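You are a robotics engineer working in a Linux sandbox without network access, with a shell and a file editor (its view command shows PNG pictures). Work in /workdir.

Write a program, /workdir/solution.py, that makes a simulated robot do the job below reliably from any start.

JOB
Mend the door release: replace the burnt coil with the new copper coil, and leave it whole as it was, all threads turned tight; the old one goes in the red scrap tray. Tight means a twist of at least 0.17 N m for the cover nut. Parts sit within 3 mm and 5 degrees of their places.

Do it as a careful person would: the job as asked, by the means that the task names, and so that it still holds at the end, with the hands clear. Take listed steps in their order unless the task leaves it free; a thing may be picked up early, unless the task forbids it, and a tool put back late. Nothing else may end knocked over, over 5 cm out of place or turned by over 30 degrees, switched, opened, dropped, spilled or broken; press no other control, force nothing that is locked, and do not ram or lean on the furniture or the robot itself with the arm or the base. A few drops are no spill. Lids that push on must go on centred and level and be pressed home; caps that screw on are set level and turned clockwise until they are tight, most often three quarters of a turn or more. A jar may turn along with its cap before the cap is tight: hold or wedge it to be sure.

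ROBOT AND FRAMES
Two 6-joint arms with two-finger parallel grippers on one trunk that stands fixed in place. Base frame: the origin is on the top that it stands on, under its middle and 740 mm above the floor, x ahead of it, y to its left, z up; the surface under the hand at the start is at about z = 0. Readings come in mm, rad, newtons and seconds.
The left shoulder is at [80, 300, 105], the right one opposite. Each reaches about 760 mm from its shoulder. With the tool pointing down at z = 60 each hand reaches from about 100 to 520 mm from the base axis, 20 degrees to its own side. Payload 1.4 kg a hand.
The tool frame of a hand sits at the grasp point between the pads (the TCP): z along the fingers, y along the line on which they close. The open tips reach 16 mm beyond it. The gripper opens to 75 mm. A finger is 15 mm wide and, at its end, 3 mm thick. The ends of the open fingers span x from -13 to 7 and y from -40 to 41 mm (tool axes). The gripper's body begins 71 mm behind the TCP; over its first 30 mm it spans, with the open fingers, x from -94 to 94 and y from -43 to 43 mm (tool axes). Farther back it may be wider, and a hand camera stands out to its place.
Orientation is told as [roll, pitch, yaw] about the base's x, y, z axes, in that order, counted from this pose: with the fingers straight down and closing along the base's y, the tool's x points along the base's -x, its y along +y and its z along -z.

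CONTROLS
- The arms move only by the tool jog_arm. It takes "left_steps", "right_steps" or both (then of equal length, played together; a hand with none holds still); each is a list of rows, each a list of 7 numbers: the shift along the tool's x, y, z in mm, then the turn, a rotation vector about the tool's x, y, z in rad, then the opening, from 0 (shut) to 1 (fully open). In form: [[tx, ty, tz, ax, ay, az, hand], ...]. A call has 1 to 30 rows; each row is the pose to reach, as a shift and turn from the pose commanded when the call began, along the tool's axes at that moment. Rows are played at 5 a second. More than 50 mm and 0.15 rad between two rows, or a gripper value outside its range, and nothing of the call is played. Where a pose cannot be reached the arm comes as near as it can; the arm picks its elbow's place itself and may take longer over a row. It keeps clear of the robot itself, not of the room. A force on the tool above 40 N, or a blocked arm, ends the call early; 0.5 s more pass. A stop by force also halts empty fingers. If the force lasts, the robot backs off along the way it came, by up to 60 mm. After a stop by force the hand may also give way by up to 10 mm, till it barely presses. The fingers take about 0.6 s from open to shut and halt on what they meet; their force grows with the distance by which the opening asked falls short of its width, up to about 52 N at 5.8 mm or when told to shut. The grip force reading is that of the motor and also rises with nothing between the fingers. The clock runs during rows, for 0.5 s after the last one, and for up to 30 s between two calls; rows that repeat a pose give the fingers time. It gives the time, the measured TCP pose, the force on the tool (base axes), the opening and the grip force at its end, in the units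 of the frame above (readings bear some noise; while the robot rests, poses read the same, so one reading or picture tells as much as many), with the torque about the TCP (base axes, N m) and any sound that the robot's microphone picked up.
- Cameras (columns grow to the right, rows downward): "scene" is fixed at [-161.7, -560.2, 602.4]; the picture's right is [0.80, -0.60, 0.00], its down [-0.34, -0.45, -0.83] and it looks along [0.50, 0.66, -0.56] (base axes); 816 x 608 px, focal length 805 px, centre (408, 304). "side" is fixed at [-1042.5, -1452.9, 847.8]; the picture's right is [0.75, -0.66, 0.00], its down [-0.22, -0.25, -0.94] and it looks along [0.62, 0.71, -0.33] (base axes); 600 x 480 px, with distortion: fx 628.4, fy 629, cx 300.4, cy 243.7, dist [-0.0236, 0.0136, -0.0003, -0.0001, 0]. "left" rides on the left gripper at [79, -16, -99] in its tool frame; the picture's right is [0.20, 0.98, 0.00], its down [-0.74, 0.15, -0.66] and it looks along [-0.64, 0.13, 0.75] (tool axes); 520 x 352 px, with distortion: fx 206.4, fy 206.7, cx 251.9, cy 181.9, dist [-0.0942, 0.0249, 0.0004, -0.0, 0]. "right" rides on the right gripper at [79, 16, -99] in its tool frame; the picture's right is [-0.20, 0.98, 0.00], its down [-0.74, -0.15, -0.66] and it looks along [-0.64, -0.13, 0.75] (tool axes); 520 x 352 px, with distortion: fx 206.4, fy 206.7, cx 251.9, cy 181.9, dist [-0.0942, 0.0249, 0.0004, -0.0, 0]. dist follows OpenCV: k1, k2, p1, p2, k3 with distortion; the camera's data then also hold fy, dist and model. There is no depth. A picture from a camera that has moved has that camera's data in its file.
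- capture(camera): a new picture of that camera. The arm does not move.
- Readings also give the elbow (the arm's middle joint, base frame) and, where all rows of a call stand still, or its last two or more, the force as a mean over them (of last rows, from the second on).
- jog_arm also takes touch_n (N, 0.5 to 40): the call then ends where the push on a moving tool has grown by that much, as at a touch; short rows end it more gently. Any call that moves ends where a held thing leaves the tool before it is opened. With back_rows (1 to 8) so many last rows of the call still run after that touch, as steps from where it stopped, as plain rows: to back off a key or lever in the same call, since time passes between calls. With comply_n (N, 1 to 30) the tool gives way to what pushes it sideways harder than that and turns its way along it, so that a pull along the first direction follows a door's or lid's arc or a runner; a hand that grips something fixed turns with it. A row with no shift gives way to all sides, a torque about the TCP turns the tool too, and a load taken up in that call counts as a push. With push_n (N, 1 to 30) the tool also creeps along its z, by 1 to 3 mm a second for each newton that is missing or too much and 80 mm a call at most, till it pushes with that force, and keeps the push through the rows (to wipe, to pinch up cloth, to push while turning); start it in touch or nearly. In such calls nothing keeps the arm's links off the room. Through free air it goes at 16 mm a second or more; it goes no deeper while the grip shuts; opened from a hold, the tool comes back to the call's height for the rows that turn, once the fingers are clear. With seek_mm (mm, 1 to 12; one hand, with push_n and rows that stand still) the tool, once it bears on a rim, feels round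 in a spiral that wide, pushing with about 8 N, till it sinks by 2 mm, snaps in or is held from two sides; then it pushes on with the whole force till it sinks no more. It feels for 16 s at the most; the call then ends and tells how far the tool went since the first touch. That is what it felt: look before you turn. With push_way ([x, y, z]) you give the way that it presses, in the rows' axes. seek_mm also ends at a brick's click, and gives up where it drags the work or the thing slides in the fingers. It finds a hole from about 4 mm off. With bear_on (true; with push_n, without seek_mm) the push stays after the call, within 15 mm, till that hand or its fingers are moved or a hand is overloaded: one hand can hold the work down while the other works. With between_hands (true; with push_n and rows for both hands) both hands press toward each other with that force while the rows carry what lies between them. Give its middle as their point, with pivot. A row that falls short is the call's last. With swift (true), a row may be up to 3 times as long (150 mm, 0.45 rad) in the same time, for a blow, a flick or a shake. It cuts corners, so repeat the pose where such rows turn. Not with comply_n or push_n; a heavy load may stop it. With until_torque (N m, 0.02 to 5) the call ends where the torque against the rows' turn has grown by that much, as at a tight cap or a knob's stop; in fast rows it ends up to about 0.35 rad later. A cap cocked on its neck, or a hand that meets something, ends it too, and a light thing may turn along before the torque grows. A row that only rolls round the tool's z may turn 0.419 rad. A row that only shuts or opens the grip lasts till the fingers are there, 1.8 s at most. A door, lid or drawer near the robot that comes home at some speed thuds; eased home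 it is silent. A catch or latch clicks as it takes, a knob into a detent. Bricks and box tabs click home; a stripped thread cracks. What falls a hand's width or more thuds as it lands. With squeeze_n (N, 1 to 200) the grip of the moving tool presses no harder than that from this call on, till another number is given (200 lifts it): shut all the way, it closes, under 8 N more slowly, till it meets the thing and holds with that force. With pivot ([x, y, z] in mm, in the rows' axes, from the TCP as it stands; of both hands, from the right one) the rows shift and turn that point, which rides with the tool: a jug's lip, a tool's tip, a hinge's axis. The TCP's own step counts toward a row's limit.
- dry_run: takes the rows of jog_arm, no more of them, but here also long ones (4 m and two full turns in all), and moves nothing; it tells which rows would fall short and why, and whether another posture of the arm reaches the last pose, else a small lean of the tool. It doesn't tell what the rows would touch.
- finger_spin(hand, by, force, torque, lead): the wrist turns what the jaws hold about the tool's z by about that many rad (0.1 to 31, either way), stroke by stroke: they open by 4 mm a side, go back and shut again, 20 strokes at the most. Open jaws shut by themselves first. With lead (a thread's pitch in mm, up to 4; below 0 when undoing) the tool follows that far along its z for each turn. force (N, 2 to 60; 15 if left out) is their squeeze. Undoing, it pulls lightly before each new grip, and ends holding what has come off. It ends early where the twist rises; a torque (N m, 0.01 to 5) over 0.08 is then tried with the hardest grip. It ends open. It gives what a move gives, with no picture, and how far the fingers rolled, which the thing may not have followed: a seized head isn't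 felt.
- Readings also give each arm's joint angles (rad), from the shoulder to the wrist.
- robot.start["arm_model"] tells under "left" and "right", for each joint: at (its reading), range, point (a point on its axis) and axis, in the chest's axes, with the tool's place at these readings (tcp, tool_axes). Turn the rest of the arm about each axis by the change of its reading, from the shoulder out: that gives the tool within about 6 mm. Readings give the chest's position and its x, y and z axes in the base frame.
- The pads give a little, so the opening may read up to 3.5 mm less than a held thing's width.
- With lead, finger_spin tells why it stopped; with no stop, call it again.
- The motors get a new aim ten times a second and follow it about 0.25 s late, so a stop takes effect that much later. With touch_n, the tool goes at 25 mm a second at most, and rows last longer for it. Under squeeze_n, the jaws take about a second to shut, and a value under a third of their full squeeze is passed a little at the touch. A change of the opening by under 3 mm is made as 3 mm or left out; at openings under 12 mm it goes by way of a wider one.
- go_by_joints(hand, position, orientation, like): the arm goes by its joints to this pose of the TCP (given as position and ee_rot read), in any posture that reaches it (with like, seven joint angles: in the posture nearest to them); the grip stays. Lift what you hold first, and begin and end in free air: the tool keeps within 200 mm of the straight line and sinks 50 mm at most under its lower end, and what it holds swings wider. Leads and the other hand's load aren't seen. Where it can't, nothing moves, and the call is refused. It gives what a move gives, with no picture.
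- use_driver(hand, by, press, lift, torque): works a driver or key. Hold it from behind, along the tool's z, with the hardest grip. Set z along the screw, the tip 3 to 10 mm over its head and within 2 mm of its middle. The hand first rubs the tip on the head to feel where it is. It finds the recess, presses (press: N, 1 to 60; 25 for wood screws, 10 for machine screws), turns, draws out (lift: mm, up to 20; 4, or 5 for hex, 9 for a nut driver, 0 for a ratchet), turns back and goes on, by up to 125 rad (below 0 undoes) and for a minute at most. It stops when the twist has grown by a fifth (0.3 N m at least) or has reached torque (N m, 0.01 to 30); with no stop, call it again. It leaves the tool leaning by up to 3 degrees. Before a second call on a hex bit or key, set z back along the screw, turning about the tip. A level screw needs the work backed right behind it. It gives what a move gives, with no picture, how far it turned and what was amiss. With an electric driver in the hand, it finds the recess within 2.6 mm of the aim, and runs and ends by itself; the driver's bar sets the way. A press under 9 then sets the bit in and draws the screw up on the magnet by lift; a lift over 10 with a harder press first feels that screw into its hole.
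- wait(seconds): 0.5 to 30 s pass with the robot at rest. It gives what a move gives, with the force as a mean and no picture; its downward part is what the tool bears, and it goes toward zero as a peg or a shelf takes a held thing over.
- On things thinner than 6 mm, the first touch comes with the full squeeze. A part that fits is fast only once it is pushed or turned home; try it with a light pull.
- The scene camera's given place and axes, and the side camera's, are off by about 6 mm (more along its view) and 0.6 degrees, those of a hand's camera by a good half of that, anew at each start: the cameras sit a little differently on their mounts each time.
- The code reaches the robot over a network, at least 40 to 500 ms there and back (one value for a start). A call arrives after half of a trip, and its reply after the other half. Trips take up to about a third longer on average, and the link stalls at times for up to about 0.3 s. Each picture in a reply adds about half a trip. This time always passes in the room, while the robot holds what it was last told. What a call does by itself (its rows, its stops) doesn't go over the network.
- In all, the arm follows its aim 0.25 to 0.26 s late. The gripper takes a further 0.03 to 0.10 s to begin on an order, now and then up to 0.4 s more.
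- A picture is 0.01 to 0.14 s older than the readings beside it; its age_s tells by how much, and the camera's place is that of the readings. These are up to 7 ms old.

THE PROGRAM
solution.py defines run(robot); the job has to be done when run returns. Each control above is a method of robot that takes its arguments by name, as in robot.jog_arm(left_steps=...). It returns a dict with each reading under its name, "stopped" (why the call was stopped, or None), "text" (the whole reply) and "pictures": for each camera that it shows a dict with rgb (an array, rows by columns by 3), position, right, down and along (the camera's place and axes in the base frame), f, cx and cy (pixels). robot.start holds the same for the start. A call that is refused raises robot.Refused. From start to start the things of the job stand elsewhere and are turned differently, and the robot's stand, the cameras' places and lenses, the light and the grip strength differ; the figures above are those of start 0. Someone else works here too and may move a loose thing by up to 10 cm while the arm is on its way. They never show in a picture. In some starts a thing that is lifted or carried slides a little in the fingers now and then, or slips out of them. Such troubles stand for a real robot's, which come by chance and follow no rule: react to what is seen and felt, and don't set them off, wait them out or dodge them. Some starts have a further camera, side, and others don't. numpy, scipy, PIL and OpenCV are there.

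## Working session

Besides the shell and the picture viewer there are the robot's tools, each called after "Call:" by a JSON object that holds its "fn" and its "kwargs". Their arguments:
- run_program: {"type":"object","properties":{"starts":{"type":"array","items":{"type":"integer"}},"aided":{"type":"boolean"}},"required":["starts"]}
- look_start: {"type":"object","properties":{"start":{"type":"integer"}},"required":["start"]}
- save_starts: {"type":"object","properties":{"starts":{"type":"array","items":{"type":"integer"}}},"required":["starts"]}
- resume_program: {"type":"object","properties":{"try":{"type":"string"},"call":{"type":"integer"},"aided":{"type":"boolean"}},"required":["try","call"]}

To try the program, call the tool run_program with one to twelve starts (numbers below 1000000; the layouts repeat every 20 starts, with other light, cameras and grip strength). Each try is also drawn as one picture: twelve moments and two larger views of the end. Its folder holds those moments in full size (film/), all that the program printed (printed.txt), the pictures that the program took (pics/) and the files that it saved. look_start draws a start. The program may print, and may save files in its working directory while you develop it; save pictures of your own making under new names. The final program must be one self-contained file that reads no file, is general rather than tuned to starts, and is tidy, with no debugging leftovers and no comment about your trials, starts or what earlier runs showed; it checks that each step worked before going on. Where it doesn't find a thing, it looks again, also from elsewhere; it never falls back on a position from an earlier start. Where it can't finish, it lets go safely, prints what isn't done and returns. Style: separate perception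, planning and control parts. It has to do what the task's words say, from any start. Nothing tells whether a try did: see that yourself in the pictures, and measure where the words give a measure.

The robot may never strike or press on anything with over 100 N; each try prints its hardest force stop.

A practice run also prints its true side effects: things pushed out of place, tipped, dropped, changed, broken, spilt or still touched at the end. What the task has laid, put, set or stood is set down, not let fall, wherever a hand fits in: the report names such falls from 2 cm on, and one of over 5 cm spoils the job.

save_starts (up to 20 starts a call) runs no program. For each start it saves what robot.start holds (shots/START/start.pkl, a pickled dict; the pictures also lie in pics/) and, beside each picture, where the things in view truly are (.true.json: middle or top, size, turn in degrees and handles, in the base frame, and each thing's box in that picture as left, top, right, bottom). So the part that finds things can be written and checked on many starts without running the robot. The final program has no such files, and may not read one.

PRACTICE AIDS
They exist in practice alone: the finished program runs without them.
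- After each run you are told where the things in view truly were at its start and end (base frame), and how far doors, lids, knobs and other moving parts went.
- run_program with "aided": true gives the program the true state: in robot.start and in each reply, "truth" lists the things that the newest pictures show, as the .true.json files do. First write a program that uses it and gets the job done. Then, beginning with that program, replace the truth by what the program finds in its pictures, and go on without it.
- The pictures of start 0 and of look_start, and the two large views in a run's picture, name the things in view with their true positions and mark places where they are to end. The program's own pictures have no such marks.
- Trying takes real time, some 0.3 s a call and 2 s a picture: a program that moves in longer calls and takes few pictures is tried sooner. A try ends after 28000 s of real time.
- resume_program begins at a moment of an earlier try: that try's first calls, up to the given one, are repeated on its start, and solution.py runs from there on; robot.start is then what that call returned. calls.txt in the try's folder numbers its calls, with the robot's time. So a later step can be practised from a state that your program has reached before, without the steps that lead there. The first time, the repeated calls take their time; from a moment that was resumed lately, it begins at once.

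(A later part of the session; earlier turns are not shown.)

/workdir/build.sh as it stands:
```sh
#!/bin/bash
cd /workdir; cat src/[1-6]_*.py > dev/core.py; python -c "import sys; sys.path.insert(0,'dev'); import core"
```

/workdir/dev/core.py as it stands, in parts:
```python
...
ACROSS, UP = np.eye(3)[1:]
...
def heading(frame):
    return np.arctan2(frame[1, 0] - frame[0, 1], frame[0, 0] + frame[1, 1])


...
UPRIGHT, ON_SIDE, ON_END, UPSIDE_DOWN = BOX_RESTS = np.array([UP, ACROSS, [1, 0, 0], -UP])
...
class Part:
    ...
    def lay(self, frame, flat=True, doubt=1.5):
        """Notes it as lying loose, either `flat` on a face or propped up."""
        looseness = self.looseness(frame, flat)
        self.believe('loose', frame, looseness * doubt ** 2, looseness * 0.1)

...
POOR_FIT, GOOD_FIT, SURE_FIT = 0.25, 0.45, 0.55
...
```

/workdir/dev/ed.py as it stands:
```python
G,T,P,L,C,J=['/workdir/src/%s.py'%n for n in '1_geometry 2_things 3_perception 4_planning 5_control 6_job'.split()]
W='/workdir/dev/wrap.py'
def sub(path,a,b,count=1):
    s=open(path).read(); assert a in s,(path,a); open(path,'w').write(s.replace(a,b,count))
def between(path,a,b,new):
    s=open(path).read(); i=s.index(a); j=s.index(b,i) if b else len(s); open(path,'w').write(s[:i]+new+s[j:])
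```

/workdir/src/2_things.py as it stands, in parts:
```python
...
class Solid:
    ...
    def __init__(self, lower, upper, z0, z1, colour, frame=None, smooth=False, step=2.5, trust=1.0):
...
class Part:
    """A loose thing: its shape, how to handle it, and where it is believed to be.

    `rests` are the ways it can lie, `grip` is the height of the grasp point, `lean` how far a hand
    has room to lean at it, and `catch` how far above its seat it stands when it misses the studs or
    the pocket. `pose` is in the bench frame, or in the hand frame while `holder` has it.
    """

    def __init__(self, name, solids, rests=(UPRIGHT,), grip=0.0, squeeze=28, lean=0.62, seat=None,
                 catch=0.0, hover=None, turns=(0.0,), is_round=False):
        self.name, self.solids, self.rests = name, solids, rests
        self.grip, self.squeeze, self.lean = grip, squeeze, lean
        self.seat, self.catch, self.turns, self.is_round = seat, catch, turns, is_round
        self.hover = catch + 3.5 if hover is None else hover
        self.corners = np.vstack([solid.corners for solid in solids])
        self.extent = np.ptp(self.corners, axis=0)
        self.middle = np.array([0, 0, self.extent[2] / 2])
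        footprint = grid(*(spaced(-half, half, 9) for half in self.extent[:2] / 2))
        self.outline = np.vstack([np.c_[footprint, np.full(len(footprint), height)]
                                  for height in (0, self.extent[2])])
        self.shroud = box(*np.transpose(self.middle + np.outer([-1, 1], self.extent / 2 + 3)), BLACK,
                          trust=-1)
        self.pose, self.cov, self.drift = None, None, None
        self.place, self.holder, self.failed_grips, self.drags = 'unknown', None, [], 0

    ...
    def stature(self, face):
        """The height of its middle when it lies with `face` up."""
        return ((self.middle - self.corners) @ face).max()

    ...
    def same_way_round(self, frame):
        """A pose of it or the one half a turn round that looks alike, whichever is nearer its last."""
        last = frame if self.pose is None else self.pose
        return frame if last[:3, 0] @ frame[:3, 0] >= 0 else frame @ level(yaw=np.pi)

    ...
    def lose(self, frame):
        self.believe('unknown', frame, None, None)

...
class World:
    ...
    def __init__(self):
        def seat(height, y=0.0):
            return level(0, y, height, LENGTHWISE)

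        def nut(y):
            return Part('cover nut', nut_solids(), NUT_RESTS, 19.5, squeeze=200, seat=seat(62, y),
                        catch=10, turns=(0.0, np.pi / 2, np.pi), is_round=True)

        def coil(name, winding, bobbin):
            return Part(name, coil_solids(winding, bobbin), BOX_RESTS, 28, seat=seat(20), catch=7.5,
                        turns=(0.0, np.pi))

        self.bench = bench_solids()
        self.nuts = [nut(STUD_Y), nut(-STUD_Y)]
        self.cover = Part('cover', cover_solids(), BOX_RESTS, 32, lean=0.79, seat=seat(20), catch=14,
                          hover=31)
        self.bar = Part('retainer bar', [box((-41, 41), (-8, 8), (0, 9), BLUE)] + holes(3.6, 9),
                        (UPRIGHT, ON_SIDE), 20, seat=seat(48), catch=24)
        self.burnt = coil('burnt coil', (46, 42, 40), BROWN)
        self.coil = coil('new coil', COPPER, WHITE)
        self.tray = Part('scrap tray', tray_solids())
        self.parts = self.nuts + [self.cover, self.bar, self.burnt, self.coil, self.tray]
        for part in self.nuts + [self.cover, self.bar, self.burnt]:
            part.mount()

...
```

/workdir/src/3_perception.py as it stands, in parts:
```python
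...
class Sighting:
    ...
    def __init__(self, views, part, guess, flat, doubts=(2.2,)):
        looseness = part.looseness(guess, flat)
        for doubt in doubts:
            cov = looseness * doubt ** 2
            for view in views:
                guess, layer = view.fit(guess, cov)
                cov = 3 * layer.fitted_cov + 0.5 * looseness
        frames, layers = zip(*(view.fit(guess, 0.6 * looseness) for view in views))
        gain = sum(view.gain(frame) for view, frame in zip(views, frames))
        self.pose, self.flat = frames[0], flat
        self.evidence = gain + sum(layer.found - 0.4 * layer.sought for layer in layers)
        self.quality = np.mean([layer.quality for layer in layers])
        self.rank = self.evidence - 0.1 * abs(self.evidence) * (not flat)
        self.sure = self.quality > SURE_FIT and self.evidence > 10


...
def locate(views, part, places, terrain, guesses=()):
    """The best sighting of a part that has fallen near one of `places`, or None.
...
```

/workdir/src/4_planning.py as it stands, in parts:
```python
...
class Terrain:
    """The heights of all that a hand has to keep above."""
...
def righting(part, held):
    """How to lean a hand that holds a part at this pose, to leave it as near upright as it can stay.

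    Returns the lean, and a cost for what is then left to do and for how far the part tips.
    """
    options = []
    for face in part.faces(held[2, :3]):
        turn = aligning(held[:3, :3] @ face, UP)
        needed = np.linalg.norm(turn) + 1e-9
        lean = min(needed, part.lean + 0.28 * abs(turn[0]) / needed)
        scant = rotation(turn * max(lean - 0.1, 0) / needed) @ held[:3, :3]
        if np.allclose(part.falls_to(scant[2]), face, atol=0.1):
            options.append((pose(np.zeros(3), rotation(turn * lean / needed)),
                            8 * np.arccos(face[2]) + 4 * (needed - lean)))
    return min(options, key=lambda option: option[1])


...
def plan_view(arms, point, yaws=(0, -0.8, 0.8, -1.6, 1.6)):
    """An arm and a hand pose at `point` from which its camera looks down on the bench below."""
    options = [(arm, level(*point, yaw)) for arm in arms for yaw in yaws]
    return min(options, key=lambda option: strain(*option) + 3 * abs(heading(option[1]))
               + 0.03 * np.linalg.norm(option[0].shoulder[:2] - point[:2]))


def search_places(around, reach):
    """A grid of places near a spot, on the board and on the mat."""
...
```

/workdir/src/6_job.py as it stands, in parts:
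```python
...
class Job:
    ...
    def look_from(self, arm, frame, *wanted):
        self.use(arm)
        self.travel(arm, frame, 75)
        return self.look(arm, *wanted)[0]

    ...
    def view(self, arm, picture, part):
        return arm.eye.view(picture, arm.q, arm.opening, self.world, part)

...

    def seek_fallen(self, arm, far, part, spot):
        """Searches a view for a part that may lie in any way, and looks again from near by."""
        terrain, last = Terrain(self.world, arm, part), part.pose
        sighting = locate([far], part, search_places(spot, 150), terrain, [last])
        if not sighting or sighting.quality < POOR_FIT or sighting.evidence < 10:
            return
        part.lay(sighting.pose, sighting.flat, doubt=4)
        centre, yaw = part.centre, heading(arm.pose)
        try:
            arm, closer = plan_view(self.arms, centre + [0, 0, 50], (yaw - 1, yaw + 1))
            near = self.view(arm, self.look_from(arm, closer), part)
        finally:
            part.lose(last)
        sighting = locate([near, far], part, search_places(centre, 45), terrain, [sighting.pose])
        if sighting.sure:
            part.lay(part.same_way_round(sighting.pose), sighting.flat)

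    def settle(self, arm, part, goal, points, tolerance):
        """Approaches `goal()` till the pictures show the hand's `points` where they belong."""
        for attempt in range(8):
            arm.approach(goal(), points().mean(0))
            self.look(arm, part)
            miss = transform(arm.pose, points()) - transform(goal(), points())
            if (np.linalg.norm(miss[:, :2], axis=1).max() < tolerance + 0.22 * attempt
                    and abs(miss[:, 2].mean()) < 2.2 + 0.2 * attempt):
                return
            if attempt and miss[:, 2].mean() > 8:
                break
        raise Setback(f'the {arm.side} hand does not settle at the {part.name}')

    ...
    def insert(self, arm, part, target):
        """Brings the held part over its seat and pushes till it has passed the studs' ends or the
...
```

```bash
cd /workdir; sed -n 326,360p src/6_job.py; cat dev/t42.py; cat dev/loc.py; cat dev/t30.py; cat dev/inc.sh; ls runs | tail -30; df -h . | tail -1
```

```text
    def install(self, part):
        arm, target = self.fetch(part, lambda: [part.seat @ level(yaw=turn) for turn in part.turns])
        self.insert(arm, part, target)
        for extra in (5, 10, 16):
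            arm.press(self.height(arm, part) + extra)
            self.look(arm)
            if self.height(arm, part) < 2:
                break
        least = SURE_FIT if self.height(arm, part) < 3 else 0.7
        part.mount()
        arm.let_go()
        self.travel(arm, arm.pose)
        if self.look(arm)[1][part].quality < least:
            part.lose(part.pose)
            raise Setback(f'the {part.name} is not down on its seat')

    # Nuts

    def grip_nut(self, arm, nut, yaw):
        """Turns the open hand back round a nut on its stud, centres it there and shuts it."""
        def goal():
            return level(*nut.pose[:3, 3] + [0, 0, nut.grip], yaw)

        if np.linalg.norm(arm.pose[:3, 3] - goal()[:3, 3]) > 10:
            self.travel(arm, goal(), nut.extent[1] + JAW_ROOM)
        else:
            arm.line(goal())
        self.look(arm)
        if (np.abs(arm.pose[:3, 3] - goal()[:3, 3]) > 2.5).any():
            self.settle(arm, nut, goal, lambda: np.zeros((1, 3)), 2.5)
        self.shut(arm, nut)

    def turn_nut(self, arm, nut, angle, step=0.12, sink=0.0, **options):
        """Turns the gripped nut, anticlockwise if positive. Returns whether a torque stopped it."""
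        start, count = arm.pose, int(abs(angle) / step) + 1
import sys; sys.path.insert(0,'/workdir/dev')
from wrap import *
C=core
class R: start=pickle.load(open('/workdir/shots/0/start.pkl','rb'))
def mk(bx,by):
    j=C.Job(R); w=j.world
    for a in j.arms: a.eye.bench=C.level(bx,by); a.eye.bench_found=True
    w.tray.lay(C.level(20,-275,0,np.pi/2)); w.nuts[0].lay(C.level(0,102,8)); w.nuts[1].lay(C.level(75,-30,8)); w.cover.lay(C.level(-60,150,8,np.pi/2)); w.bar.lay(C.level(-70,-10,8,np.pi/2)); w.burnt.lay(C.level(20,-275,4)); w.coil.lay(C.level(40,250,8))
    return j,w
rng=np.random.default_rng(int(sys.argv[1]))
for key,rest in [('cover',C.UPSIDE_DOWN),('cover',C.UPSIDE_DOWN),('cover',C.ON_SIDE),('coil',C.ON_SIDE),('coil',C.UPSIDE_DOWN),('nutA',C.NUT_RESTS[1]),('nutA',C.UPSIDE_DOWN),('bar',C.ON_SIDE)]:
    bx,by=rng.choice([235,285,335]),rng.choice([-90,10,110]); j,w=mk(bx,by); p=w.parts[KEY.index(key)]
    att=p.attitudes([rest]); F=C.level(70 if key!='cover' else 105,rng.uniform(40,120),8)@att[rng.integers(len(att))]; p.lay(F,flat=False)
    print(key,rest,(bx,by),'at',f(p.centre,0),'up',f(p.pose[2,:3],2))
    for rnd in range(7):
        t0=time.time(); cost,arm,grip,op=C.plan_pick(w,j.arms,p,[p.seat@C.level(yaw=t) for t in p.turns]); t1=time.time()
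        H=p.pose@grip; print('   pick',arm.side,'cost %.1f'%cost,pf(H),'open %.0f'%op,'tilt in hand %.0f'%np.degrees(C.tilt(grip)),'%.1fs'%(t1-t0),end=' ')
        route=C.plan_route(w,arm,H,op); arm.q=arm.solve(H); j.take_over(arm,p,C.inverse(arm.pose)@p.pose)
        if C.well_held(p): print('well held'); break
        T=C.plan_parking(w,arm,p,j.arms); Hp=T@C.inverse(p.pose); route=C.plan_route(w,arm,Hp,0); arm.held=None
        print('park',f(C.transform(T,p.middle),0),'tilt %.0f'%np.degrees(C.tilt(T)),'hand',pf(Hp),'strain %.1f'%C.strain(arm,Hp),'%.1fs'%(time.time()-t1))
        p.lay(p.resting(T,8))
# loc.py RUN key n1[,n2] ... : run locate on saved looks (first = main view), draw
import sys,glob; sys.path.insert(0,'/workdir/dev')
from wrap import *
def views(run,key,ns):
    V=[]
    for n in ns[::-1]:
        e,pic,q,op,w=replay('/workdir/runs/%s/look_%04d.pkl'%(run,n)); p=w.parts[KEY.index(key)]; ok=e.observe(pic,q,op,w)
        V.insert(0,e.view(pic,q,op,w,p))
    class A: eye=e
    return V,p,core.Terrain(w,A,p),e.hand(q)
def up(F): return f(F[2,:3],2)
ALL=[]; init=core.Sighting.__init__
def rec(s,*a): init(s,*a); ALL.append(s)
core.Sighting.__init__=rec
def tile(v,p,F):
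    if F is None: return cv2.resize(draw(v.picture,[],1),(300,300))
    l=core.Layer(p.solids,v.ground@F); l.edges=core.Edges(v.picture,l,[l]+v.screens,v.ground[:3,2]); c=v.picture.pixels(core.transform(l.pose,p.middle)).astype(int)
    h=int(np.clip(p.extent.max()*1.3,45,130)); x,y=np.clip(c-h,0,v.picture.size-2*h); return cv2.resize(draw(v.picture,[l],3,(x,y,x+2*h,y+2*h)),(300,300),interpolation=cv2.INTER_AREA)
def sheet(ims,c=6,path='/workdir/dev/a.png'):
    c=min(c,len(ims))
    while len(ims)%c: ims.append(ims[0]*0)
    cv2.imwrite(path,np.vstack([np.hstack(ims[i:i+c]) for i in range(0,len(ims),c)]))
if __name__=='__main__':
    ims=[]
    for item in sys.argv[1:]:
        run,key,ns=item.split(':'); V,p,ter,H=views(run,key,[int(n) for n in ns.split(',')]); t=truth_of(key,H[:3,3]); t0=time.time(); ALL.clear()
        s=core.locate(V,p,core.search_places(H[:3,3],150 if len(V)==1 else 50),ter)
        print(item,'%.0fs'%(time.time()-t0),'truth',t and (f(np.array(t['centre'])-S.origin,0),t['yaw'],t['tilt'])); shown=[]
        for a in sorted(ALL,key=lambda a:-a.rank):
            if len(shown)<3 and all(np.linalg.norm(a.pose[2,:3]*[0,0,1]-b.pose[2,:3]*[0,0,1])>.3 or np.linalg.norm(a.pose[:3,2]-b.pose[:3,2])>.5 or np.linalg.norm(a.pose[:3,3]-b.pose[:3,3])>8 for b in shown):
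                shown.append(a); print("   ev%.0f q%.2f %s"%(a.evidence,a.quality,"flat" if a.flat else "free"),f(core.transform(a.pose,p.middle)),'up',up(a.pose),'z',f(a.pose[:3,2],1),'#%d'%ALL.index(a))
        ims+=[tile(v,p,s and s.pose) for v in V]
    sheet(ims)
import sys,glob; sys.path.insert(0,'/workdir/dev')
from wrap import *
for r in sorted(glob.glob('/workdir/runs/%s*'%sys.argv[1]))[int(sys.argv[2])::2]:
    fs=sorted(glob.glob(r+'/look_*.pkl')); out=r[-2:]
    for x in (fs[0],fs[3]):
        e,pic,q,op,w=replay(x); B=e.bench.copy(); e.forget_bench(); w.tray.lose(None); w.coil.lose(None); t0=time.time()
        ok=e.find_bench(pic,q,op,w); out+=' | %s d%.1f %.0fs'%(ok,np.linalg.norm((e.bench-B)[:2,3]),time.time()-t0)
        for k,p in (('tray',w.tray),('coil',w.coil)):
            t0=time.time(); v=e.view(pic,q,op,w,p); s=core.locate_upright(v,p,core.search_places(np.zeros(2),np.inf))
            if s is None: out+=' %s:-'%k
            else:
                F=s.pose; t=truth_of(k,mid(p,F)); out+=' %s:%.2f/%.0f e%.1f'%(k,s.quality,s.evidence,np.linalg.norm((mid(p,F)-np.array(t['centre'])+S.origin)[:2]) if t else -1)
            out+=' %.0fs'%(time.time()-t0)
    print(out,flush=True)
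#!/bin/bash
# inc.sh RUNPREFIX : list incidents
for r in /workdir/runs/$1*; do echo "== $(basename $r): $(grep CHECKPOINT $r/trace.txt | awk '{printf "%s@%s ",$4,$6}')"; grep -E "RAISED|LOOK FAILED|REFUSED|Traceback" $r/trace.txt | awk '{if($1!=p)print; p=$1}' | cut -c1-110; done
024_start21
024_start22
024_start23
024_start25
024_start27
024_start28
024_start29
024_start30
024_start32
024_start33
024_start36
024_start38
025_start40
025_start44
025_start46
025_start51
025_start52
025_start53
026_start42
026_start54
026_start55
026_start56
026_start57
026_start59
026_start60
026_start64
026_start66
026_start69
026_start72
026_start73
/dev/vda        252G  3.6G   78G   5% /
```

```bash
cd /workdir; PYTHONPATH=dev python3 - <<'E'
from ed import *
sub(T,"""    `rests` are the ways it can lie, `grip` is the height of the grasp point, `lean` how far a hand
    has room to lean at it, and `catch` how far above its seat it stands when it misses the studs or
    the pocket. `pose` is in the bench frame, or in the hand frame while `holder` has it.
""","""    `rests` are the ways it can lie, `grip` is the height of the grasp point, `lean` how far a hand
    has room to lean at it, `poise` how far its weight lies above its middle, and `catch` how far
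    above its seat it stands when it misses the studs or the pocket. `pose` is in the bench frame,
    or in the hand frame while `holder` has it.
""")
sub(T,"""    def __init__(self, name, solids, rests=(UPRIGHT,), grip=0.0, squeeze=28, lean=0.62, seat=None,
                 catch=0.0, hover=None, turns=(0.0,), is_round=False):
        self.name, self.solids, self.rests = name, solids, rests
""","""    def __init__(self, name, solids, rests=(UPRIGHT,), grip=0.0, squeeze=28, lean=0.62, poise=0.0,
                 seat=None, catch=0.0, hover=None, turns=(0.0,), is_round=False):
        self.name, self.solids, self.rests, self.poise = name, solids, rests, poise
""")
sub(T,'''        """The height of its middle when it lies with `face` up."""
        return ((self.middle - self.corners) @ face).max()''','''        """The height of its weight when it lies with `face` up."""
        return ((self.middle + self.poise * UP - self.corners) @ face).max()''')
sub(T,"""BOX_RESTS, 32, lean=0.79, seat=seat(20), catch=14,
                          hover=31)""","""BOX_RESTS, 32, lean=0.79, poise=6, seat=seat(20),
                          catch=14, hover=31)""")
sub(L,"max(lean - 0.1, 0)","max(lean - 0.2, 0)")
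E
grep -n "stature" src/*.py; ./build.sh; export OMP_NUM_THREADS=1; (python3 dev/t42.py 1 > /tmp/a1.txt 2>&1 &  python3 dev/t42.py 2 > /tmp/a2.txt 2>&1; wait); cat /tmp/a1.txt /tmp/a2.txt
```

```text
src/2_things.py:212:    def stature(self, face):
src/2_things.py:218:        return max(self.faces(up), key=lambda face: face @ up / self.stature(face))
cover [-0. -0. -1.] (np.int64(285), np.int64(10)) at (105 116 29) up (0.00 0.00 -1.00)
   pick left cost 34.3 (105.0 116.0 42.0)(0.0 0.0 11.2) open 75 tilt in hand 180 0.2s park (107 90 29) tilt 180 hand (107.1 90.3 42.0)(0.0 0.0 -78.7) strain 0.1 1.5s
   pick left cost 21.8 (105.3 99.4 38.1)(-0.0 -45.3 -78.7) open 75 tilt in hand 135 0.1s park (-45 138 62) tilt 90 hand (-50.0 130.1 71.2)(-0.0 44.7 -123.7) strain 0.1 3.9s
   pick left cost 7.7 (-39.7 145.4 71.1)(-0.0 45.3 56.3) open 75 tilt in hand 45 0.1s park (-68 150 29) tilt 0 hand (-68.3 158.7 38.3)(0.0 -44.7 -90.0) strain 0.1 1.1s
   pick left cost 0.1 (-68.3 149.6 40.0)(0.0 0.0 -90.0) open 75 tilt in hand 0 0.2s well held
cover [-0. -0. -1.] (np.int64(235), np.int64(110)) at (105 65 29) up (0.00 0.00 -1.00)
   pick left cost 34.3 (105.0 64.9 42.0)(0.0 0.0 -5.6) open 75 tilt in hand 180 0.2s park (107 67 29) tilt 180 hand (107.1 66.6 42.0)(0.0 0.0 -90.0) strain 0.1 0.8s
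   pick right cost 21.8 (107.1 57.4 38.1)(-0.0 -45.3 90.0) open 75 tilt in hand 135 0.1s park (107 -147 62) tilt 90 hand (100.6 -140.2 71.2)(0.0 44.7 135.0) strain 0.1 5.4s
   pick right cost 9.6 (107.1 -146.7 75.0)(0.0 0.0 45.0) open 63 tilt in hand 90 0.1s park (84 150 52) tilt 29 hand (75.6 141.5 58.6)(-61.3 -0.0 135.0) strain 0.1 2.9s
   pick left cost 0.2 (83.7 149.6 40.0)(0.0 0.0 45.0) open 75 tilt in hand 0 0.0s well held
cover [0. 1. 0.] (np.int64(335), np.int64(10)) at (105 106 35) up (0.00 1.00 0.00)
   pick left cost 9.7 (105.0 106.2 48.0)(0.0 0.0 -85.6) open 63 tilt in hand 90 0.0s park (107 126 39) tilt 29 hand (95.7 125.0 45.6)(61.3 -0.0 -85.6) strain 0.1 2.9s
   pick left cost 1.4 (107.1 125.9 40.0)(0.0 0.0 94.4) open 75 tilt in hand 0 0.0s well held
coil [0. 1. 0.] (np.int64(285), np.int64(10)) at (70 42 21) up (0.00 1.00 0.00)
   pick left cost 20.2 (70.0 42.2 34.0)(0.0 0.0 -60.0) open 57 tilt in hand 90 0.1s park (107 43 21) tilt 90 hand (107.1 42.9 34.0)(0.0 0.0 -60.0) strain 0.0 0.5s
   pick left cost 8.9 (103.3 49.5 31.5)(-0.0 -35.5 -60.0) open 57 tilt in hand 54 0.1s park (95 102 25) tilt 19 hand (93.4 94.9 35.6)(-0.0 35.5 -105.0) strain 0.3 2.0s
   pick left cost 0.1 (95.4 102.2 36.0)(0.0 0.0 -15.0) open 47 tilt in hand 0 0.1s well held
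coil [-0. -0. -1.] (np.int64(335), np.int64(110)) at (70 83 22) up (0.00 0.00 -1.00)
   pick left cost 24.1 (73.8 89.6 32.2)(-0.0 35.5 60.0) open 57 tilt in hand 144 0.1s park (84 150 25) tilt 109 hand (83.7 142.0 35.1)(0.0 -35.5 90.0) strain 0.2 3.0s
   pick left cost 9.0 (83.7 157.1 31.5)(0.0 35.5 90.0) open 57 tilt in hand 54 0.1s park (84 150 25) tilt 19 hand (83.7 142.0 35.6)(-0.0 -35.5 90.0) strain 0.2 0.2s
   pick left cost 0.1 (83.7 149.6 36.0)(0.0 0.0 -0.0) open 47 tilt in hand 0 0.1s well held
nutA [0.  0.8 0.6] (np.int64(235), np.int64(10)) at (70 64 19) up (0.00 0.80 0.60)
   pick right cost 7.0 (66.2 63.3 31.5)(0.0 -17.8 14.2) open 45 tilt in hand 35 0.2s park (14 126 16) tilt 0 hand (20.0 122.0 26.6)(0.0 35.2 -30.8) strain 0.1 3.0s
   pick left cost 0.1 (13.6 125.9 27.5)(0.0 0.0 -30.8) open 45 tilt in hand 0 0.3s well held
nutA [-0. -0. -1.] (np.int64(235), np.int64(10)) at (70 51 16) up (0.00 0.00 -1.00)
   pick left cost 23.7 (70.0 58.3 26.6)(0.0 -35.5 -90.0) open 45 tilt in hand 144 0.4s park (72 150 21) tilt 109 hand (72.0 142.0 31.9)(0.0 35.5 -90.0) strain 0.1 1.9s
   pick left cost 8.5 (72.0 157.1 30.6)(0.0 -35.5 -90.0) open 45 tilt in hand 48 0.1s park (72 150 17) tilt 13 hand (72.0 142.0 28.1)(0.0 35.5 -90.0) strain 0.1 0.3s
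   pick left cost 0.1 (72.0 149.6 27.5)(0.0 0.0 -30.0) open 45 tilt in hand 0 0.4s well held
bar [0. 1. 0.] (np.int64(285), np.int64(10)) at (70 56 16) up (0.00 1.00 0.00)
   pick left cost 10.3 (70.0 56.3 29.0)(0.0 0.0 8.2) open 30 tilt in hand 90 0.0s park (84 78 17) tilt 38 hand (77.6 70.3 24.6)(51.6 0.0 -36.8) strain 0.1 5.0s
   pick right cost 2.8 (83.7 78.5 28.0)(0.0 0.0 -36.8) open 37 tilt in hand 0 0.1s well held
cover [-0. -0. -1.] (np.int64(335), np.int64(-90)) at (105 64 29) up (0.00 0.00 -1.00)
   pick right cost 24.8 (103.2 54.8 38.1)(-0.0 -45.3 78.8) open 75 tilt in hand 135 0.1s park (72 -170 62) tilt 90 hand (72.0 -161.2 71.2)(0.0 44.7 90.0) strain 0.4 4.3s
   pick right cost 7.7 (72.0 -179.6 71.1)(-0.0 45.3 -90.0) open 75 tilt in hand 45 0.1s park (-80 -265 29) tilt 0 hand (-79.9 -256.0 38.3)(-0.0 -44.7 -90.0) strain 0.2 0.9s
   pick right cost 1.3 (-79.9 -265.2 40.0)(0.0 0.0 90.0) open 75 tilt in hand 0 0.1s well held
cover [-0. -0. -1.] (np.int64(335), np.int64(10)) at (105 88 29) up (0.00 0.00 -1.00)
   pick left cost 34.3 (105.0 88.0 42.0)(0.0 0.0 16.9) open 75 tilt in hand 180 0.2s park (95 90 29) tilt 180 hand (95.4 90.3 42.0)(0.0 0.0 -73.1) strain 0.1 0.9s
   pick left cost 21.8 (92.7 99.2 38.1)(-0.0 -45.3 -73.1) open 75 tilt in hand 135 0.1s park (-45 173 62) tilt 90 hand (-49.2 165.2 71.2)(-0.0 44.7 -118.1) strain 0.1 3.3s
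   pick left cost 7.7 (-40.5 181.4 71.1)(-0.0 45.3 61.9) open 75 tilt in hand 45 0.1s park (-57 185 29) tilt 0 hand (-59.2 193.9 38.3)(0.0 -44.7 -73.1) strain 0.1 1.0s
   pick left cost 0.2 (-56.6 185.1 40.0)(0.0 0.0 -73.1) open 75 tilt in hand 0 0.1s well held
cover [0. 1. 0.] (np.int64(335), np.int64(110)) at (105 55 35) up (0.00 1.00 0.00)
   pick left cost 9.6 (105.0 55.0 48.0)(0.0 0.0 -41.3) open 63 tilt in hand 90 0.1s park (107 67 39) tilt 29 hand (95.7 65.9 45.6)(-61.3 -0.0 93.7) strain 0.2 2.9s
   pick left cost 0.3 (107.1 66.6 40.0)(0.0 0.0 93.7) open 75 tilt in hand 0 0.1s well held
coil [0. 1. 0.] (np.int64(235), np.int64(10)) at (70 93 21) up (0.00 1.00 0.00)
   pick left cost 20.2 (70.0 92.6 34.0)(0.0 0.0 -75.0) open 48 tilt in hand 90 0.1s park (37 161 21) tilt 90 hand (36.9 161.4 34.0)(0.0 0.0 -75.0) strain 0.1 5.6s
   pick left cost 9.1 (44.2 163.4 31.5)(-0.0 35.5 15.0) open 57 tilt in hand 54 0.1s park (14 161 25) tilt 19 hand (6.0 161.4 35.6)(0.0 -35.5 0.0) strain 0.1 0.5s
   pick left cost 0.1 (13.6 161.4 36.0)(0.0 0.0 -90.0) open 47 tilt in hand 0 0.1s well held
coil [-0. -0. -1.] (np.int64(235), np.int64(10)) at (70 52 22) up (0.00 0.00 -1.00)
   pick left cost 34.3 (70.0 52.0 34.6)(0.0 0.0 -45.0) open 47 tilt in hand 180 0.3s park (37 150 22) tilt 180 hand (36.9 149.6 34.6)(0.0 0.0 -45.0) strain 0.0 2.8s
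   pick left cost 23.1 (42.3 154.9 32.2)(0.0 35.5 45.0) open 57 tilt in hand 144 0.1s park (14 161 25) tilt 109 hand (6.0 161.4 35.1)(-0.0 -35.5 0.0) strain 0.1 3.1s
   pick left cost 9.2 (21.1 161.4 31.5)(0.0 35.5 0.0) open 57 tilt in hand 54 0.1s park (14 161 25) tilt 19 hand (6.0 161.4 35.6)(-0.0 -35.5 0.0) strain 0.1 0.2s
   pick left cost 0.1 (13.6 161.4 36.0)(0.0 0.0 -90.0) open 47 tilt in hand 0 0.1s well held
nutA [0.  0.8 0.6] (np.int64(285), np.int64(110)) at (70 74 19) up (0.00 0.80 0.60)
   pick left cost 6.9 (66.4 75.4 31.5)(0.0 -17.8 -23.7) open 45 tilt in hand 35 0.1s park (14 150 16) tilt 0 hand (20.4 146.6 26.6)(-0.0 35.2 -23.7) strain 0.5 2.3s
   pick left cost 0.1 (13.6 149.6 27.5)(0.0 0.0 -23.7) open 45 tilt in hand 0 0.5s well held
nutA [-0. -0. -1.] (np.int64(235), np.int64(10)) at (70 117 16) up (0.00 0.00 -1.00)
   pick left cost 24.0 (70.0 109.8 26.6)(-0.0 35.5 -90.0) open 45 tilt in hand 144 0.4s park (84 150 21) tilt 109 hand (83.7 157.1 31.9)(-0.0 -35.5 -90.0) strain 0.1 0.8s
   pick right cost 8.4 (83.7 142.0 30.6)(0.0 -35.5 90.0) open 45 tilt in hand 48 0.0s park (107 173 17) tilt 13 hand (99.5 173.3 28.1)(-0.0 35.5 180.0) strain 0.2 4.8s
   pick left cost 0.1 (107.1 173.3 27.5)(0.0 0.0 -0.0) open 45 tilt in hand 0 0.4s well held
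bar [0. 1. 0.] (np.int64(335), np.int64(110)) at (70 71 16) up (0.00 1.00 0.00)
   pick left cost 10.3 (70.0 71.3 29.0)(0.0 0.0 16.4) open 30 tilt in hand 90 0.0s park (95 102 17) tilt 38 hand (92.5 112.0 24.6)(-51.6 -0.0 16.4) strain 0.0 5.1s
   pick left cost 0.2 (95.4 102.2 28.0)(0.0 0.0 16.4) open 37 tilt in hand 0 0.0s well held
```

```bash
cd /workdir; export OMP_NUM_THREADS=1; ls runs/026_start66/look_03[3-5]* runs/026_start73/look_0{19,20,32,33,34,35}* runs/026_start56/look_02[1-4]* | xargs -n1 basename | tr '\n' ' '; (python3 dev/loc.py 026_start72:nutA:407 026_start72:nutA:409,407 026_start72:nutA:440,438 026_start72:nutA:389,387 026_start72:nutA:369,367 026_start72:nutA:359 > /tmp/a1.txt 2>&1; cp dev/a.png dev/b.png) ; cat /tmp/a1.txt
```

```text
look_0210.pkl look_0213.pkl look_0218.pkl look_0220.pkl look_0223.pkl look_0226.pkl look_0228.pkl look_0230.pkl look_0232.pkl look_0238.pkl look_0240.pkl look_0242.pkl look_0247.pkl look_0249.pkl look_0332.pkl look_0334.pkl look_0336.pkl look_0338.pkl look_0340.pkl look_0342.pkl look_0345.pkl look_0351.pkl look_0353.pkl look_0355.pkl look_0357.pkl look_0192.pkl look_0194.pkl look_0196.pkl look_0198.pkl look_0200.pkl look_0202.pkl look_0204.pkl look_0206.pkl look_0208.pkl look_0322.pkl look_0326.pkl look_0328.pkl look_0330.pkl look_0332.pkl look_0334.pkl look_0336.pkl look_0338.pkl look_0340.pkl look_0342.pkl look_0345.pkl look_0347.pkl look_0349.pkl look_0351.pkl look_0353.pkl look_0355.pkl look_0357.pkl look_0359.pkl 026_start72:nutA:407 6s truth ('(97 69 18)', -123.0, 53)
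   ev30 q0.88 flat (97.0 69.7 19.1) up (-0.04 0.80 0.60) z (0.5 -0.6 0.6) #63
   ev27 q0.63 flat (96.0 69.7 20.1) up (0.00 0.99 0.10) z (0.9 -0.5 0.1) #14
   ev25 q0.66 flat (99.0 68.4 16.0) up (0.00 -0.00 1.00) z (-0.0 -0.0 1.0) #50
026_start72:nutA:409,407 3s truth ('(97 69 18)', -123.0, 53)
   ev84 q0.88 flat (96.9 69.8 19.1) up (-0.00 0.80 0.60) z (0.5 -0.6 0.6) #3
   ev67 q0.64 flat (98.4 69.6 16.0) up (0.00 0.00 1.00) z (0.0 0.0 1.0) #1
   ev58 q0.58 flat (98.8 69.9 20.1) up (-0.00 0.99 0.10) z (-0.7 -0.7 0.1) #6
026_start72:nutA:440,438 2s truth ('(85 32 18)', 107.0, 53)
   ev93 q0.85 flat (84.6 33.1 16.0) up (0.00 0.00 1.00) z (-0.0 -0.0 1.0) #24
   ev91 q0.83 flat (84.8 33.6 19.1) up (-0.00 0.80 0.60) z (-0.5 -0.6 0.6) #5
   ev75 q0.69 flat (85.2 33.6 20.1) up (-0.00 0.99 0.10) z (-0.7 -0.7 0.1) #8
026_start72:nutA:389,387 2s truth ('(87 68 19)', -134.0, 84)
   ev75 q0.84 flat (87.2 69.2 20.1) up (-0.02 0.99 0.10) z (0.7 -0.7 0.1) #26
   ev57 q0.67 flat (87.8 68.7 19.1) up (-0.13 0.79 0.60) z (0.5 -0.6 0.6) #29
   ev43 q0.52 flat (90.4 67.4 19.1) up (-0.00 0.80 0.60) z (-0.8 0.0 0.6) #5
026_start72:nutA:369,367 3s truth ('(94 71 16)', 178.0, 180)
   ev99 q0.90 flat (94.4 71.7 16.0) up (-0.00 -0.00 -1.00) z (-0.0 0.0 -1.0) #25
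   ev74 q0.85 flat (92.7 70.3 16.0) up (0.00 0.00 1.00) z (0.0 0.0 1.0) #2
   ev70 q0.79 flat (93.2 69.3 19.1) up (0.00 0.80 0.60) z (-0.8 0.2 0.6) #3
026_start72:nutA:359 8s truth ('(94 71 16)', 178.0, 180)
   ev47 q0.93 flat (94.5 72.1 16.0) up (0.00 -0.00 -1.00) z (0.0 0.0 -1.0) #52
   ev37 q0.92 flat (90.7 74.3 19.1) up (-0.00 0.80 0.60) z (-0.6 0.5 0.6) #8
   ev37 q0.90 flat (91.5 74.1 16.0) up (0.00 0.00 1.00) z (0.0 0.0 1.0) #0
```

View /workdir/dev/b.png

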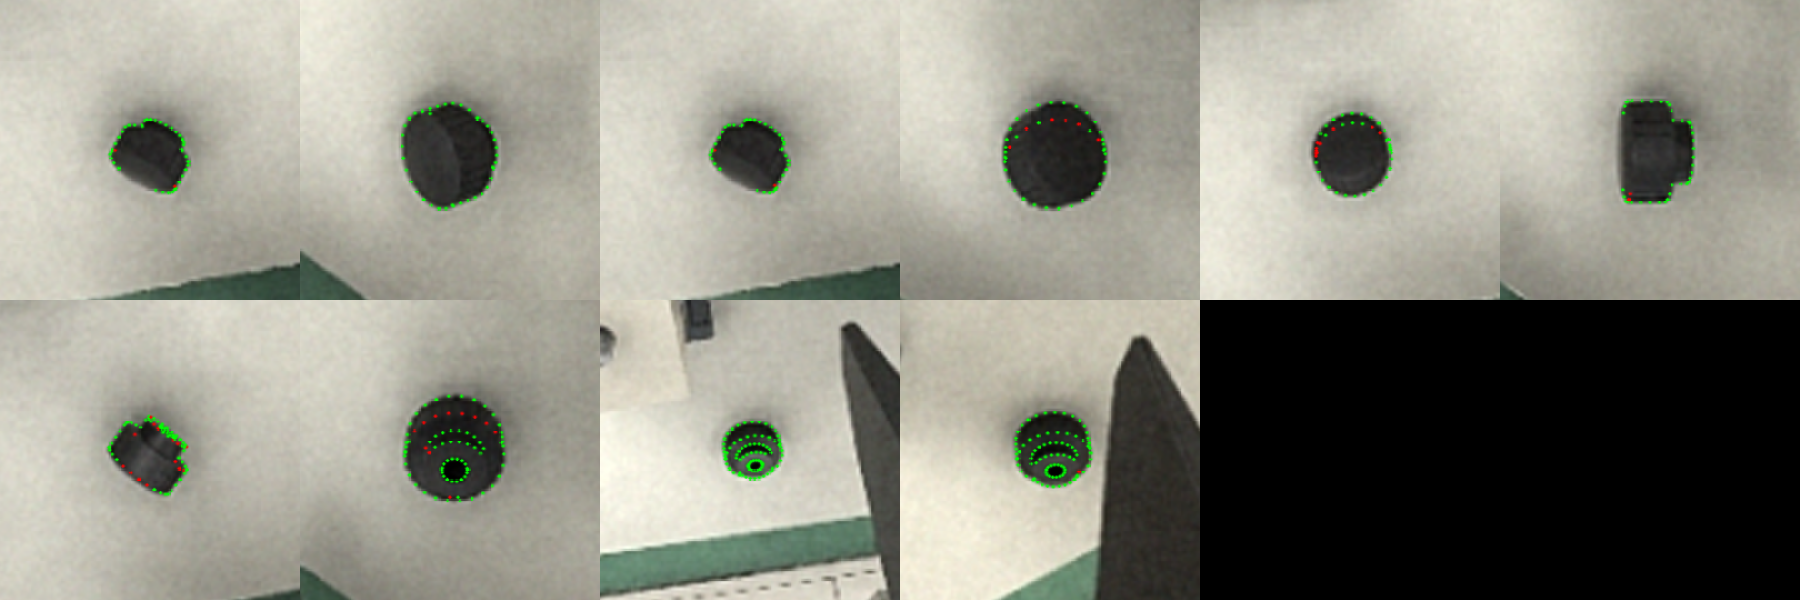

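```bash
cd /workdir; export OMP_NUM_THREADS=1; (python3 dev/loc.py 026_start66:cover:332 026_start66:cover:334,332 026_start66:cover:351 026_start66:cover:353,351 026_start73:cover:192 026_start73:cover:194,192 026_start73:cover:326 026_start73:cover:328,326 026_start56:cover:218 026_start56:cover:220,218 > /tmp/a1.txt 2>&1; cp dev/a.png dev/b.png) ; cat /tmp/a1.txt
```

```text
026_start66:cover:332 55s truth ('(121 -37 29)', -90.0, 180)
   ev59 q0.95 flat (121.0 -37.0 29.0) up (0.00 0.00 -1.00) z (0.0 0.0 -1.0) #44
   ev17 q0.65 flat (120.9 -27.9 29.0) up (-0.00 0.00 -1.00) z (0.0 0.0 -1.0) #19
   ev6 q0.44 free (57.2 8.4 65.2) up (0.06 -0.10 -0.99) z (-0.1 0.1 -1.0) #35
026_start66:cover:334,332 11s truth ('(121 -37 29)', -90.0, 180)
   ev131 q0.92 flat (121.8 -36.8 29.0) up (0.00 -0.00 -1.00) z (-0.0 0.0 -1.0) #33
   ev-36 q0.31 flat (126.7 -91.3 62.0) up (1.00 0.00 0.00) z (-1.0 -0.2 0.0) #7
   ev-43 q0.18 flat (105.5 -103.8 29.0) up (0.00 0.00 1.00) z (0.0 0.0 1.0) #0
026_start66:cover:351 64s truth ('(-49 138 37)', -48.0, 171)
   ev70 q0.92 free (-48.6 137.7 36.9) up (-0.16 0.01 -0.99) z (0.1 -0.1 -1.0) #69
   ev40 q0.71 free (-45.2 134.2 29.8) up (-0.27 -0.00 -0.96) z (0.2 -0.2 -1.0) #52
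   ev26 q0.81 free (-53.2 133.5 40.7) up (0.02 1.00 0.02) z (0.7 0.7 0.0) #28
026_start66:cover:353,351 19s truth ('(-49 138 37)', -48.0, 171)
   ev146 q0.94 free (-48.8 138.3 36.7) up (-0.15 0.00 -0.99) z (0.1 -0.1 -1.0) #67
   ev117 q0.29 free (-17.3 115.5 54.4) up (1.00 -0.07 0.05) z (0.9 -0.3 0.1) #49
   ev79 q0.70 free (-45.9 133.5 29.6) up (-0.23 -0.00 -0.97) z (0.2 -0.2 -1.0) #59
026_start73:cover:192 78s truth ('(121 -31 29)', -89.0, 180)
   ev63 q0.93 flat (121.8 -31.1 29.0) up (0.00 0.00 -1.00) z (0.0 0.0 -1.0) #20
   ev4 q0.47 free (56.5 -23.9 51.1) up (-0.03 1.00 -0.02) z (1.0 0.1 -0.0) #32
   ev4 q0.47 free (56.7 -23.7 51.3) up (0.02 1.00 0.02) z (-1.0 -0.1 0.0) #33
026_start73:cover:194,192 29s truth ('(121 -31 29)', -89.0, 180)
   ev8 q0.39 free (61.0 -9.1 47.9) up (-0.02 -0.57 -0.82) z (-0.6 -0.0 -0.8) #51
   ev6 q0.38 free (61.0 -18.4 48.1) up (-0.01 -0.57 -0.82) z (-0.6 -0.0 -0.8) #64
   ev-7 q0.33 free (61.0 -2.8 40.6) up (0.05 -0.68 -0.73) z (-0.7 0.0 -0.7) #71
026_start73:cover:326 60s truth ('(127 -31 29)', -90.0, 180)
   ev11 q0.55 free (-3.4 -360.9 28.0) up (-0.05 -0.15 0.99) z (-0.0 -0.1 1.0) #57
   ev8 q0.51 free (-0.5 -362.7 40.6) up (0.04 -0.15 0.99) z (0.0 -0.1 1.0) #68
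   ev0 q0.48 free (-0.1 -363.1 21.4) up (-0.10 0.02 0.99) z (-0.1 0.0 1.0) #61
026_start73:cover:328,326 21s truth ('(127 -31 29)', -90.0, 180)
   ev-12 q0.16 free (42.3 -194.8 68.1) up (1.00 0.00 0.04) z (-0.1 -1.0 0.0) #63
   ev-18 q0.06 flat (41.2 -188.6 62.0) up (1.00 0.00 -0.00) z (-0.0 -1.0 -0.0) #59
   ev-24 q0.03 flat (30.2 -191.4 62.0) up (1.00 0.00 0.00) z (-0.0 -1.0 0.0) #15
026_start56:cover:218 86s truth ('(123 -34 29)', -90.0, 180)
   ev53 q0.91 flat (123.5 -34.7 29.0) up (0.00 -0.00 -1.00) z (-0.0 0.0 -1.0) #56
   ev1 q0.40 flat (54.5 6.3 62.0) up (1.00 0.00 0.00) z (-1.0 0.0 0.0) #15
   ev1 q0.40 flat (54.5 6.3 62.0) up (1.00 0.00 0.00) z (1.0 -0.0 0.0) #16
026_start56:cover:220,218 10s truth ('(123 -34 29)', -90.0, 180)
   ev127 q0.91 flat (124.2 -35.0 29.0) up (0.00 -0.00 -1.00) z (-0.0 0.0 -1.0) #25
   ev-18 q0.31 flat (131.2 -57.7 62.0) up (1.00 0.00 0.00) z (1.0 0.1 0.0) #6
   ev-25 q0.21 flat (125.8 -54.2 62.0) up (1.00 0.00 0.00) z (-1.0 0.2 0.0) #8
```

View /workdir/dev/b.png

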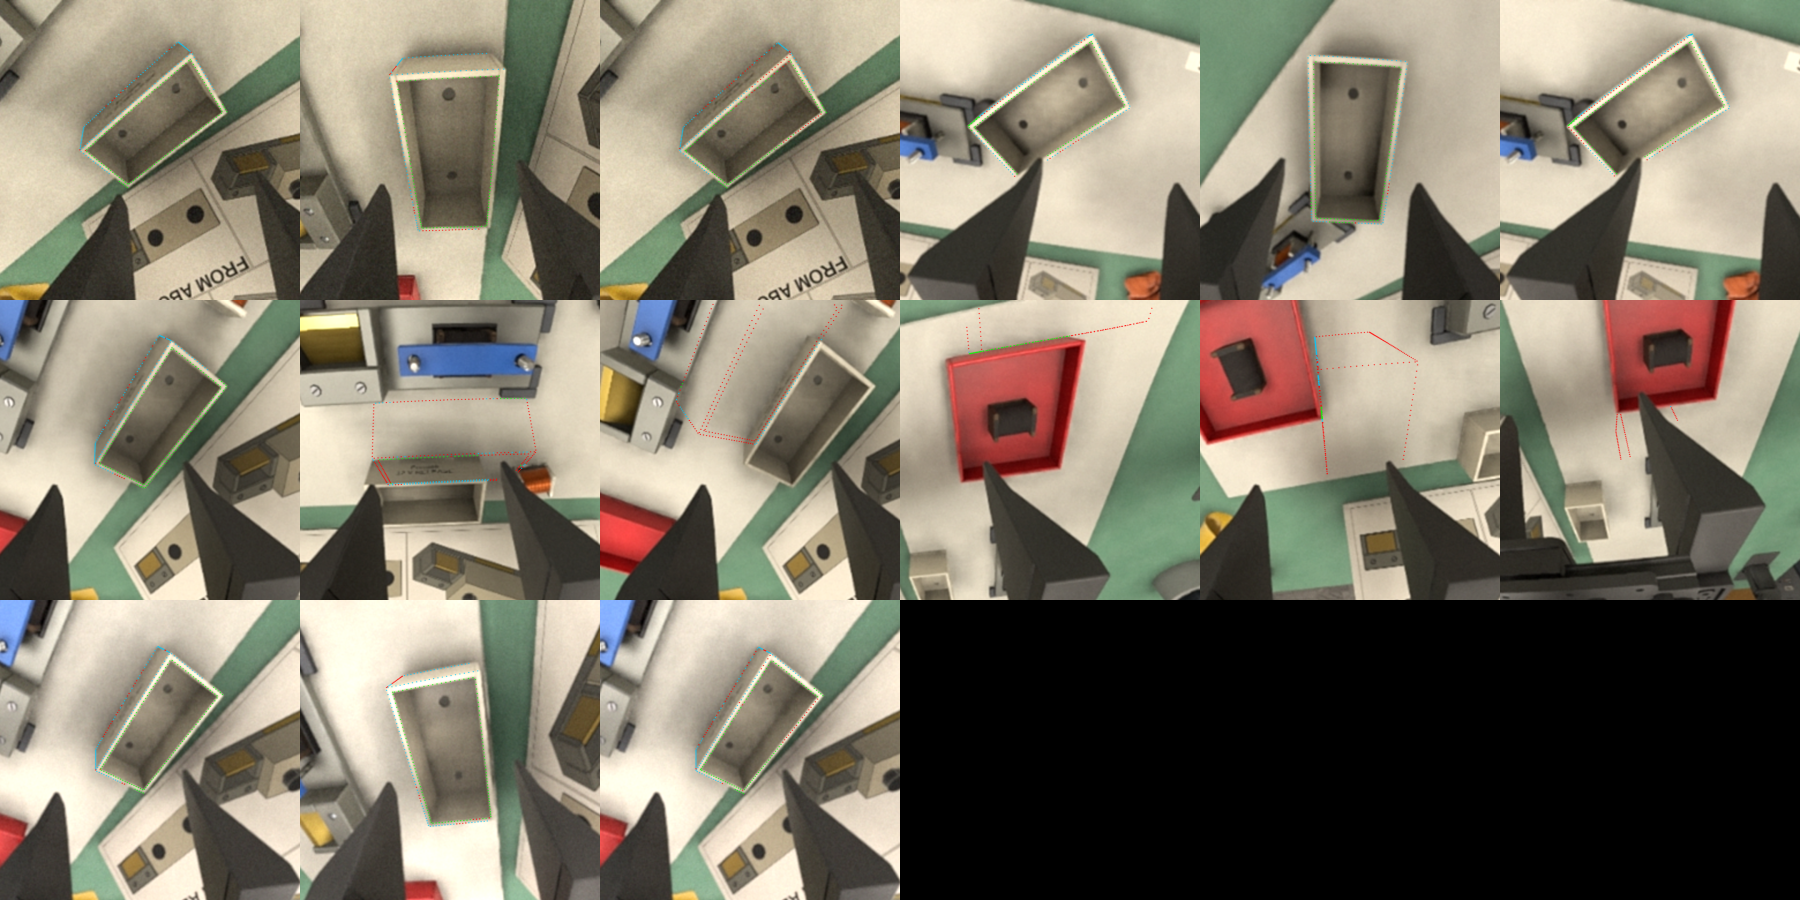

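```bash
cd /workdir; export OMP_NUM_THREADS=1; PYTHONPATH=dev python3 - <<'E'
from ed import *
between(J,"    def seek_fallen(self, arm, far, part, spot):","    def settle(self",'''    def seek_fallen(self, arm, far, part, spot):
        """Searches a view for a part that may lie in any way, and looks again from either side."""
        terrain, last = Terrain(self.world, arm, part), part.pose
        sighting = locate([far], part, search_places(spot, 150), terrain, [last])
        if not sighting or sighting.quality < POOR_FIT or sighting.evidence < 10:
            return
        part.lay(sighting.pose, sighting.flat, doubt=4)
        views, centre, yaw = [far], part.centre, heading(arm.pose)
        try:
            for side in (-1, 1):
                arm, closer = plan_view(self.arms, centre + 50 * UP, (yaw + side, yaw + 1.6 * side))
                views.insert(0, self.view(arm, self.look_from(arm, closer), part))
        finally:
            part.lose(last)
        sighting = locate(views, part, search_places(centre, 45), terrain, [sighting.pose])
        if sighting.sure:
            part.lay(part.same_way_round(sighting.pose), sighting.flat)

''')
sub(P,"self.quality > SURE_FIT and self.evidence > 10","self.quality > SURE_FIT and self.evidence > 10 * len(views)")
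E
cat dev/ed.py; sed -n '/def seek_fallen/,/def settle/p' src/6_job.py | tail -5; ./build.sh; (timeout 560 python3 dev/t30.py 02[45] 0 > /tmp/a1.txt 2>&1 & timeout 560 python3 dev/t30.py 02[45] 1 > /tmp/a2.txt 2>&1; wait); cat /tmp/a1.txt /tmp/a2.txt
```

```text
G,T,P,L,C,J=['/workdir/src/%s.py'%n for n in '1_geometry 2_things 3_perception 4_planning 5_control 6_job'.split()]
W='/workdir/dev/wrap.py'
def sub(path,a,b,count=1):
    s=open(path).read(); assert a in s,(path,a); open(path,'w').write(s.replace(a,b,count))
def between(path,a,b,new):
    s=open(path).read(); i=s.index(a); j=s.index(b,i) if b else len(s); open(path,'w').write(s[:i]+new+s[j:])
        sighting = locate(views, part, search_places(centre, 45), terrain, [sighting.pose])
        if sighting.sure:
            part.lay(part.same_way_round(sighting.pose), sighting.flat)

    def settle(self, arm, part, goal, points, tolerance):
21 | True d20.4 12s tray:0.67/463 e6.5 8s coil:0.79/41 e1.4 3s | True d20.4 11s tray:0.78/353 e1.2 9s coil:0.27/4 e498.6 3s
23 | True d16.8 11s tray:0.79/233 e1.5 6s coil:0.31/13 e421.8 3s | True d1.0 11s tray:0.86/286 e0.9 9s coil:0.78/30 e0.7 3s
27 | True d14.4 11s tray:0.08/-83 e681.8 4s coil:0.78/37 e1.0 3s | True d31.2 12s tray:0.94/258 e2.3 9s coil:0.82/67 e1.6 4s
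29 | True d13.9 11s tray:0.90/198 e2.3 7s coil:0.33/7 e507.0 4s | True d14.1 11s tray:0.98/203 e1.5 10s coil:0.84/37 e1.7 4s
32 | True d35.5 11s tray:0.00/-110 e652.9 3s coil:0.70/44 e0.7 2s | True d5.2 12s tray:0.83/208 e1.6 6s coil:0.73/58 e1.4 3s
36 | True d17.8 11s tray:0.89/288 e1.6 8s coil:0.29/12 e370.6 4s | True d9.8 12s tray:0.96/222 e0.8 9s coil:0.26/3 e345.3 4s
40 | True d22.4 10s tray:0.86/242 e1.8 7s coil:0.68/27 e3.9 3s | True d7.8 11s tray:0.91/198 e1.1 9s coil:0.43/1 e258.0 3s
46 | True d16.4 11s tray:0.92/287 e1.9 9s coil:0.86/39 e1.8 4s | True d9.5 11s tray:0.93/206 e1.1 9s coil:0.48/3 e574.6 4s
52 | True d31.0 10s tray:0.01/-115 e652.4 3s coil:0.76/48 e0.8 2s | True d4.7 12s tray:0.81/204 e1.6 6s coil:0.74/64 e1.3 3s
22 | True d19.2 12s tray:0.63/532 e6.6 8s coil:0.59/24 e1.9 3s | True d14.8 12s tray:0.86/403 e1.3 8s coil:0.39/7 e500.3 2s
25 | True d18.2 11s tray:0.88/260 e1.8 8s coil:0.32/6 e420.1 4s | True d18.3 11s tray:0.96/237 e1.5 9s coil:0.75/17 e1.1 4s
28 | True d4.4 11s tray:0.75/360 e1.4 8s coil:0.60/21 e1.5 4s | True d18.6 11s tray:0.84/273 e1.2 9s coil:0.32/3 e541.4 3s
30 | True d25.9 11s tray:0.85/295 e1.0 11s coil:0.30/2 e390.8 4s | True d27.9 11s tray:0.82/193 e1.2 9s coil:0.73/23 e1.2 4s
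33 | True d3.0 10s tray:- 4s coil:0.78/23 e4.8 3s | True d24.6 10s tray:0.94/222 e2.7 9s coil:0.76/22 e4.8 4s
38 | True d11.1 11s tray:0.80/376 e1.3 9s coil:0.81/52 e1.0 4s | True d26.0 11s tray:0.85/294 e1.3 9s coil:0.28/3 e472.3 3s
44 | True d9.6 10s tray:0.82/381 e1.3 8s coil:0.28/4 e391.1 4s | True d10.2 10s tray:0.81/243 e1.3 8s coil:0.77/27 e1.0 3s
51 | True d14.6 11s tray:0.80/358 e1.4 9s coil:0.77/30 e1.3 4s | True d36.1 11s tray:0.81/279 e1.2 9s coil:0.56/19 e2.5 3s
53 | True d2.1 10s tray:- 4s coil:0.73/21 e4.2 3s | True d9.9 8s tray:0.86/71 e2.2 8s coil:0.37/6 e309.1 3s
```

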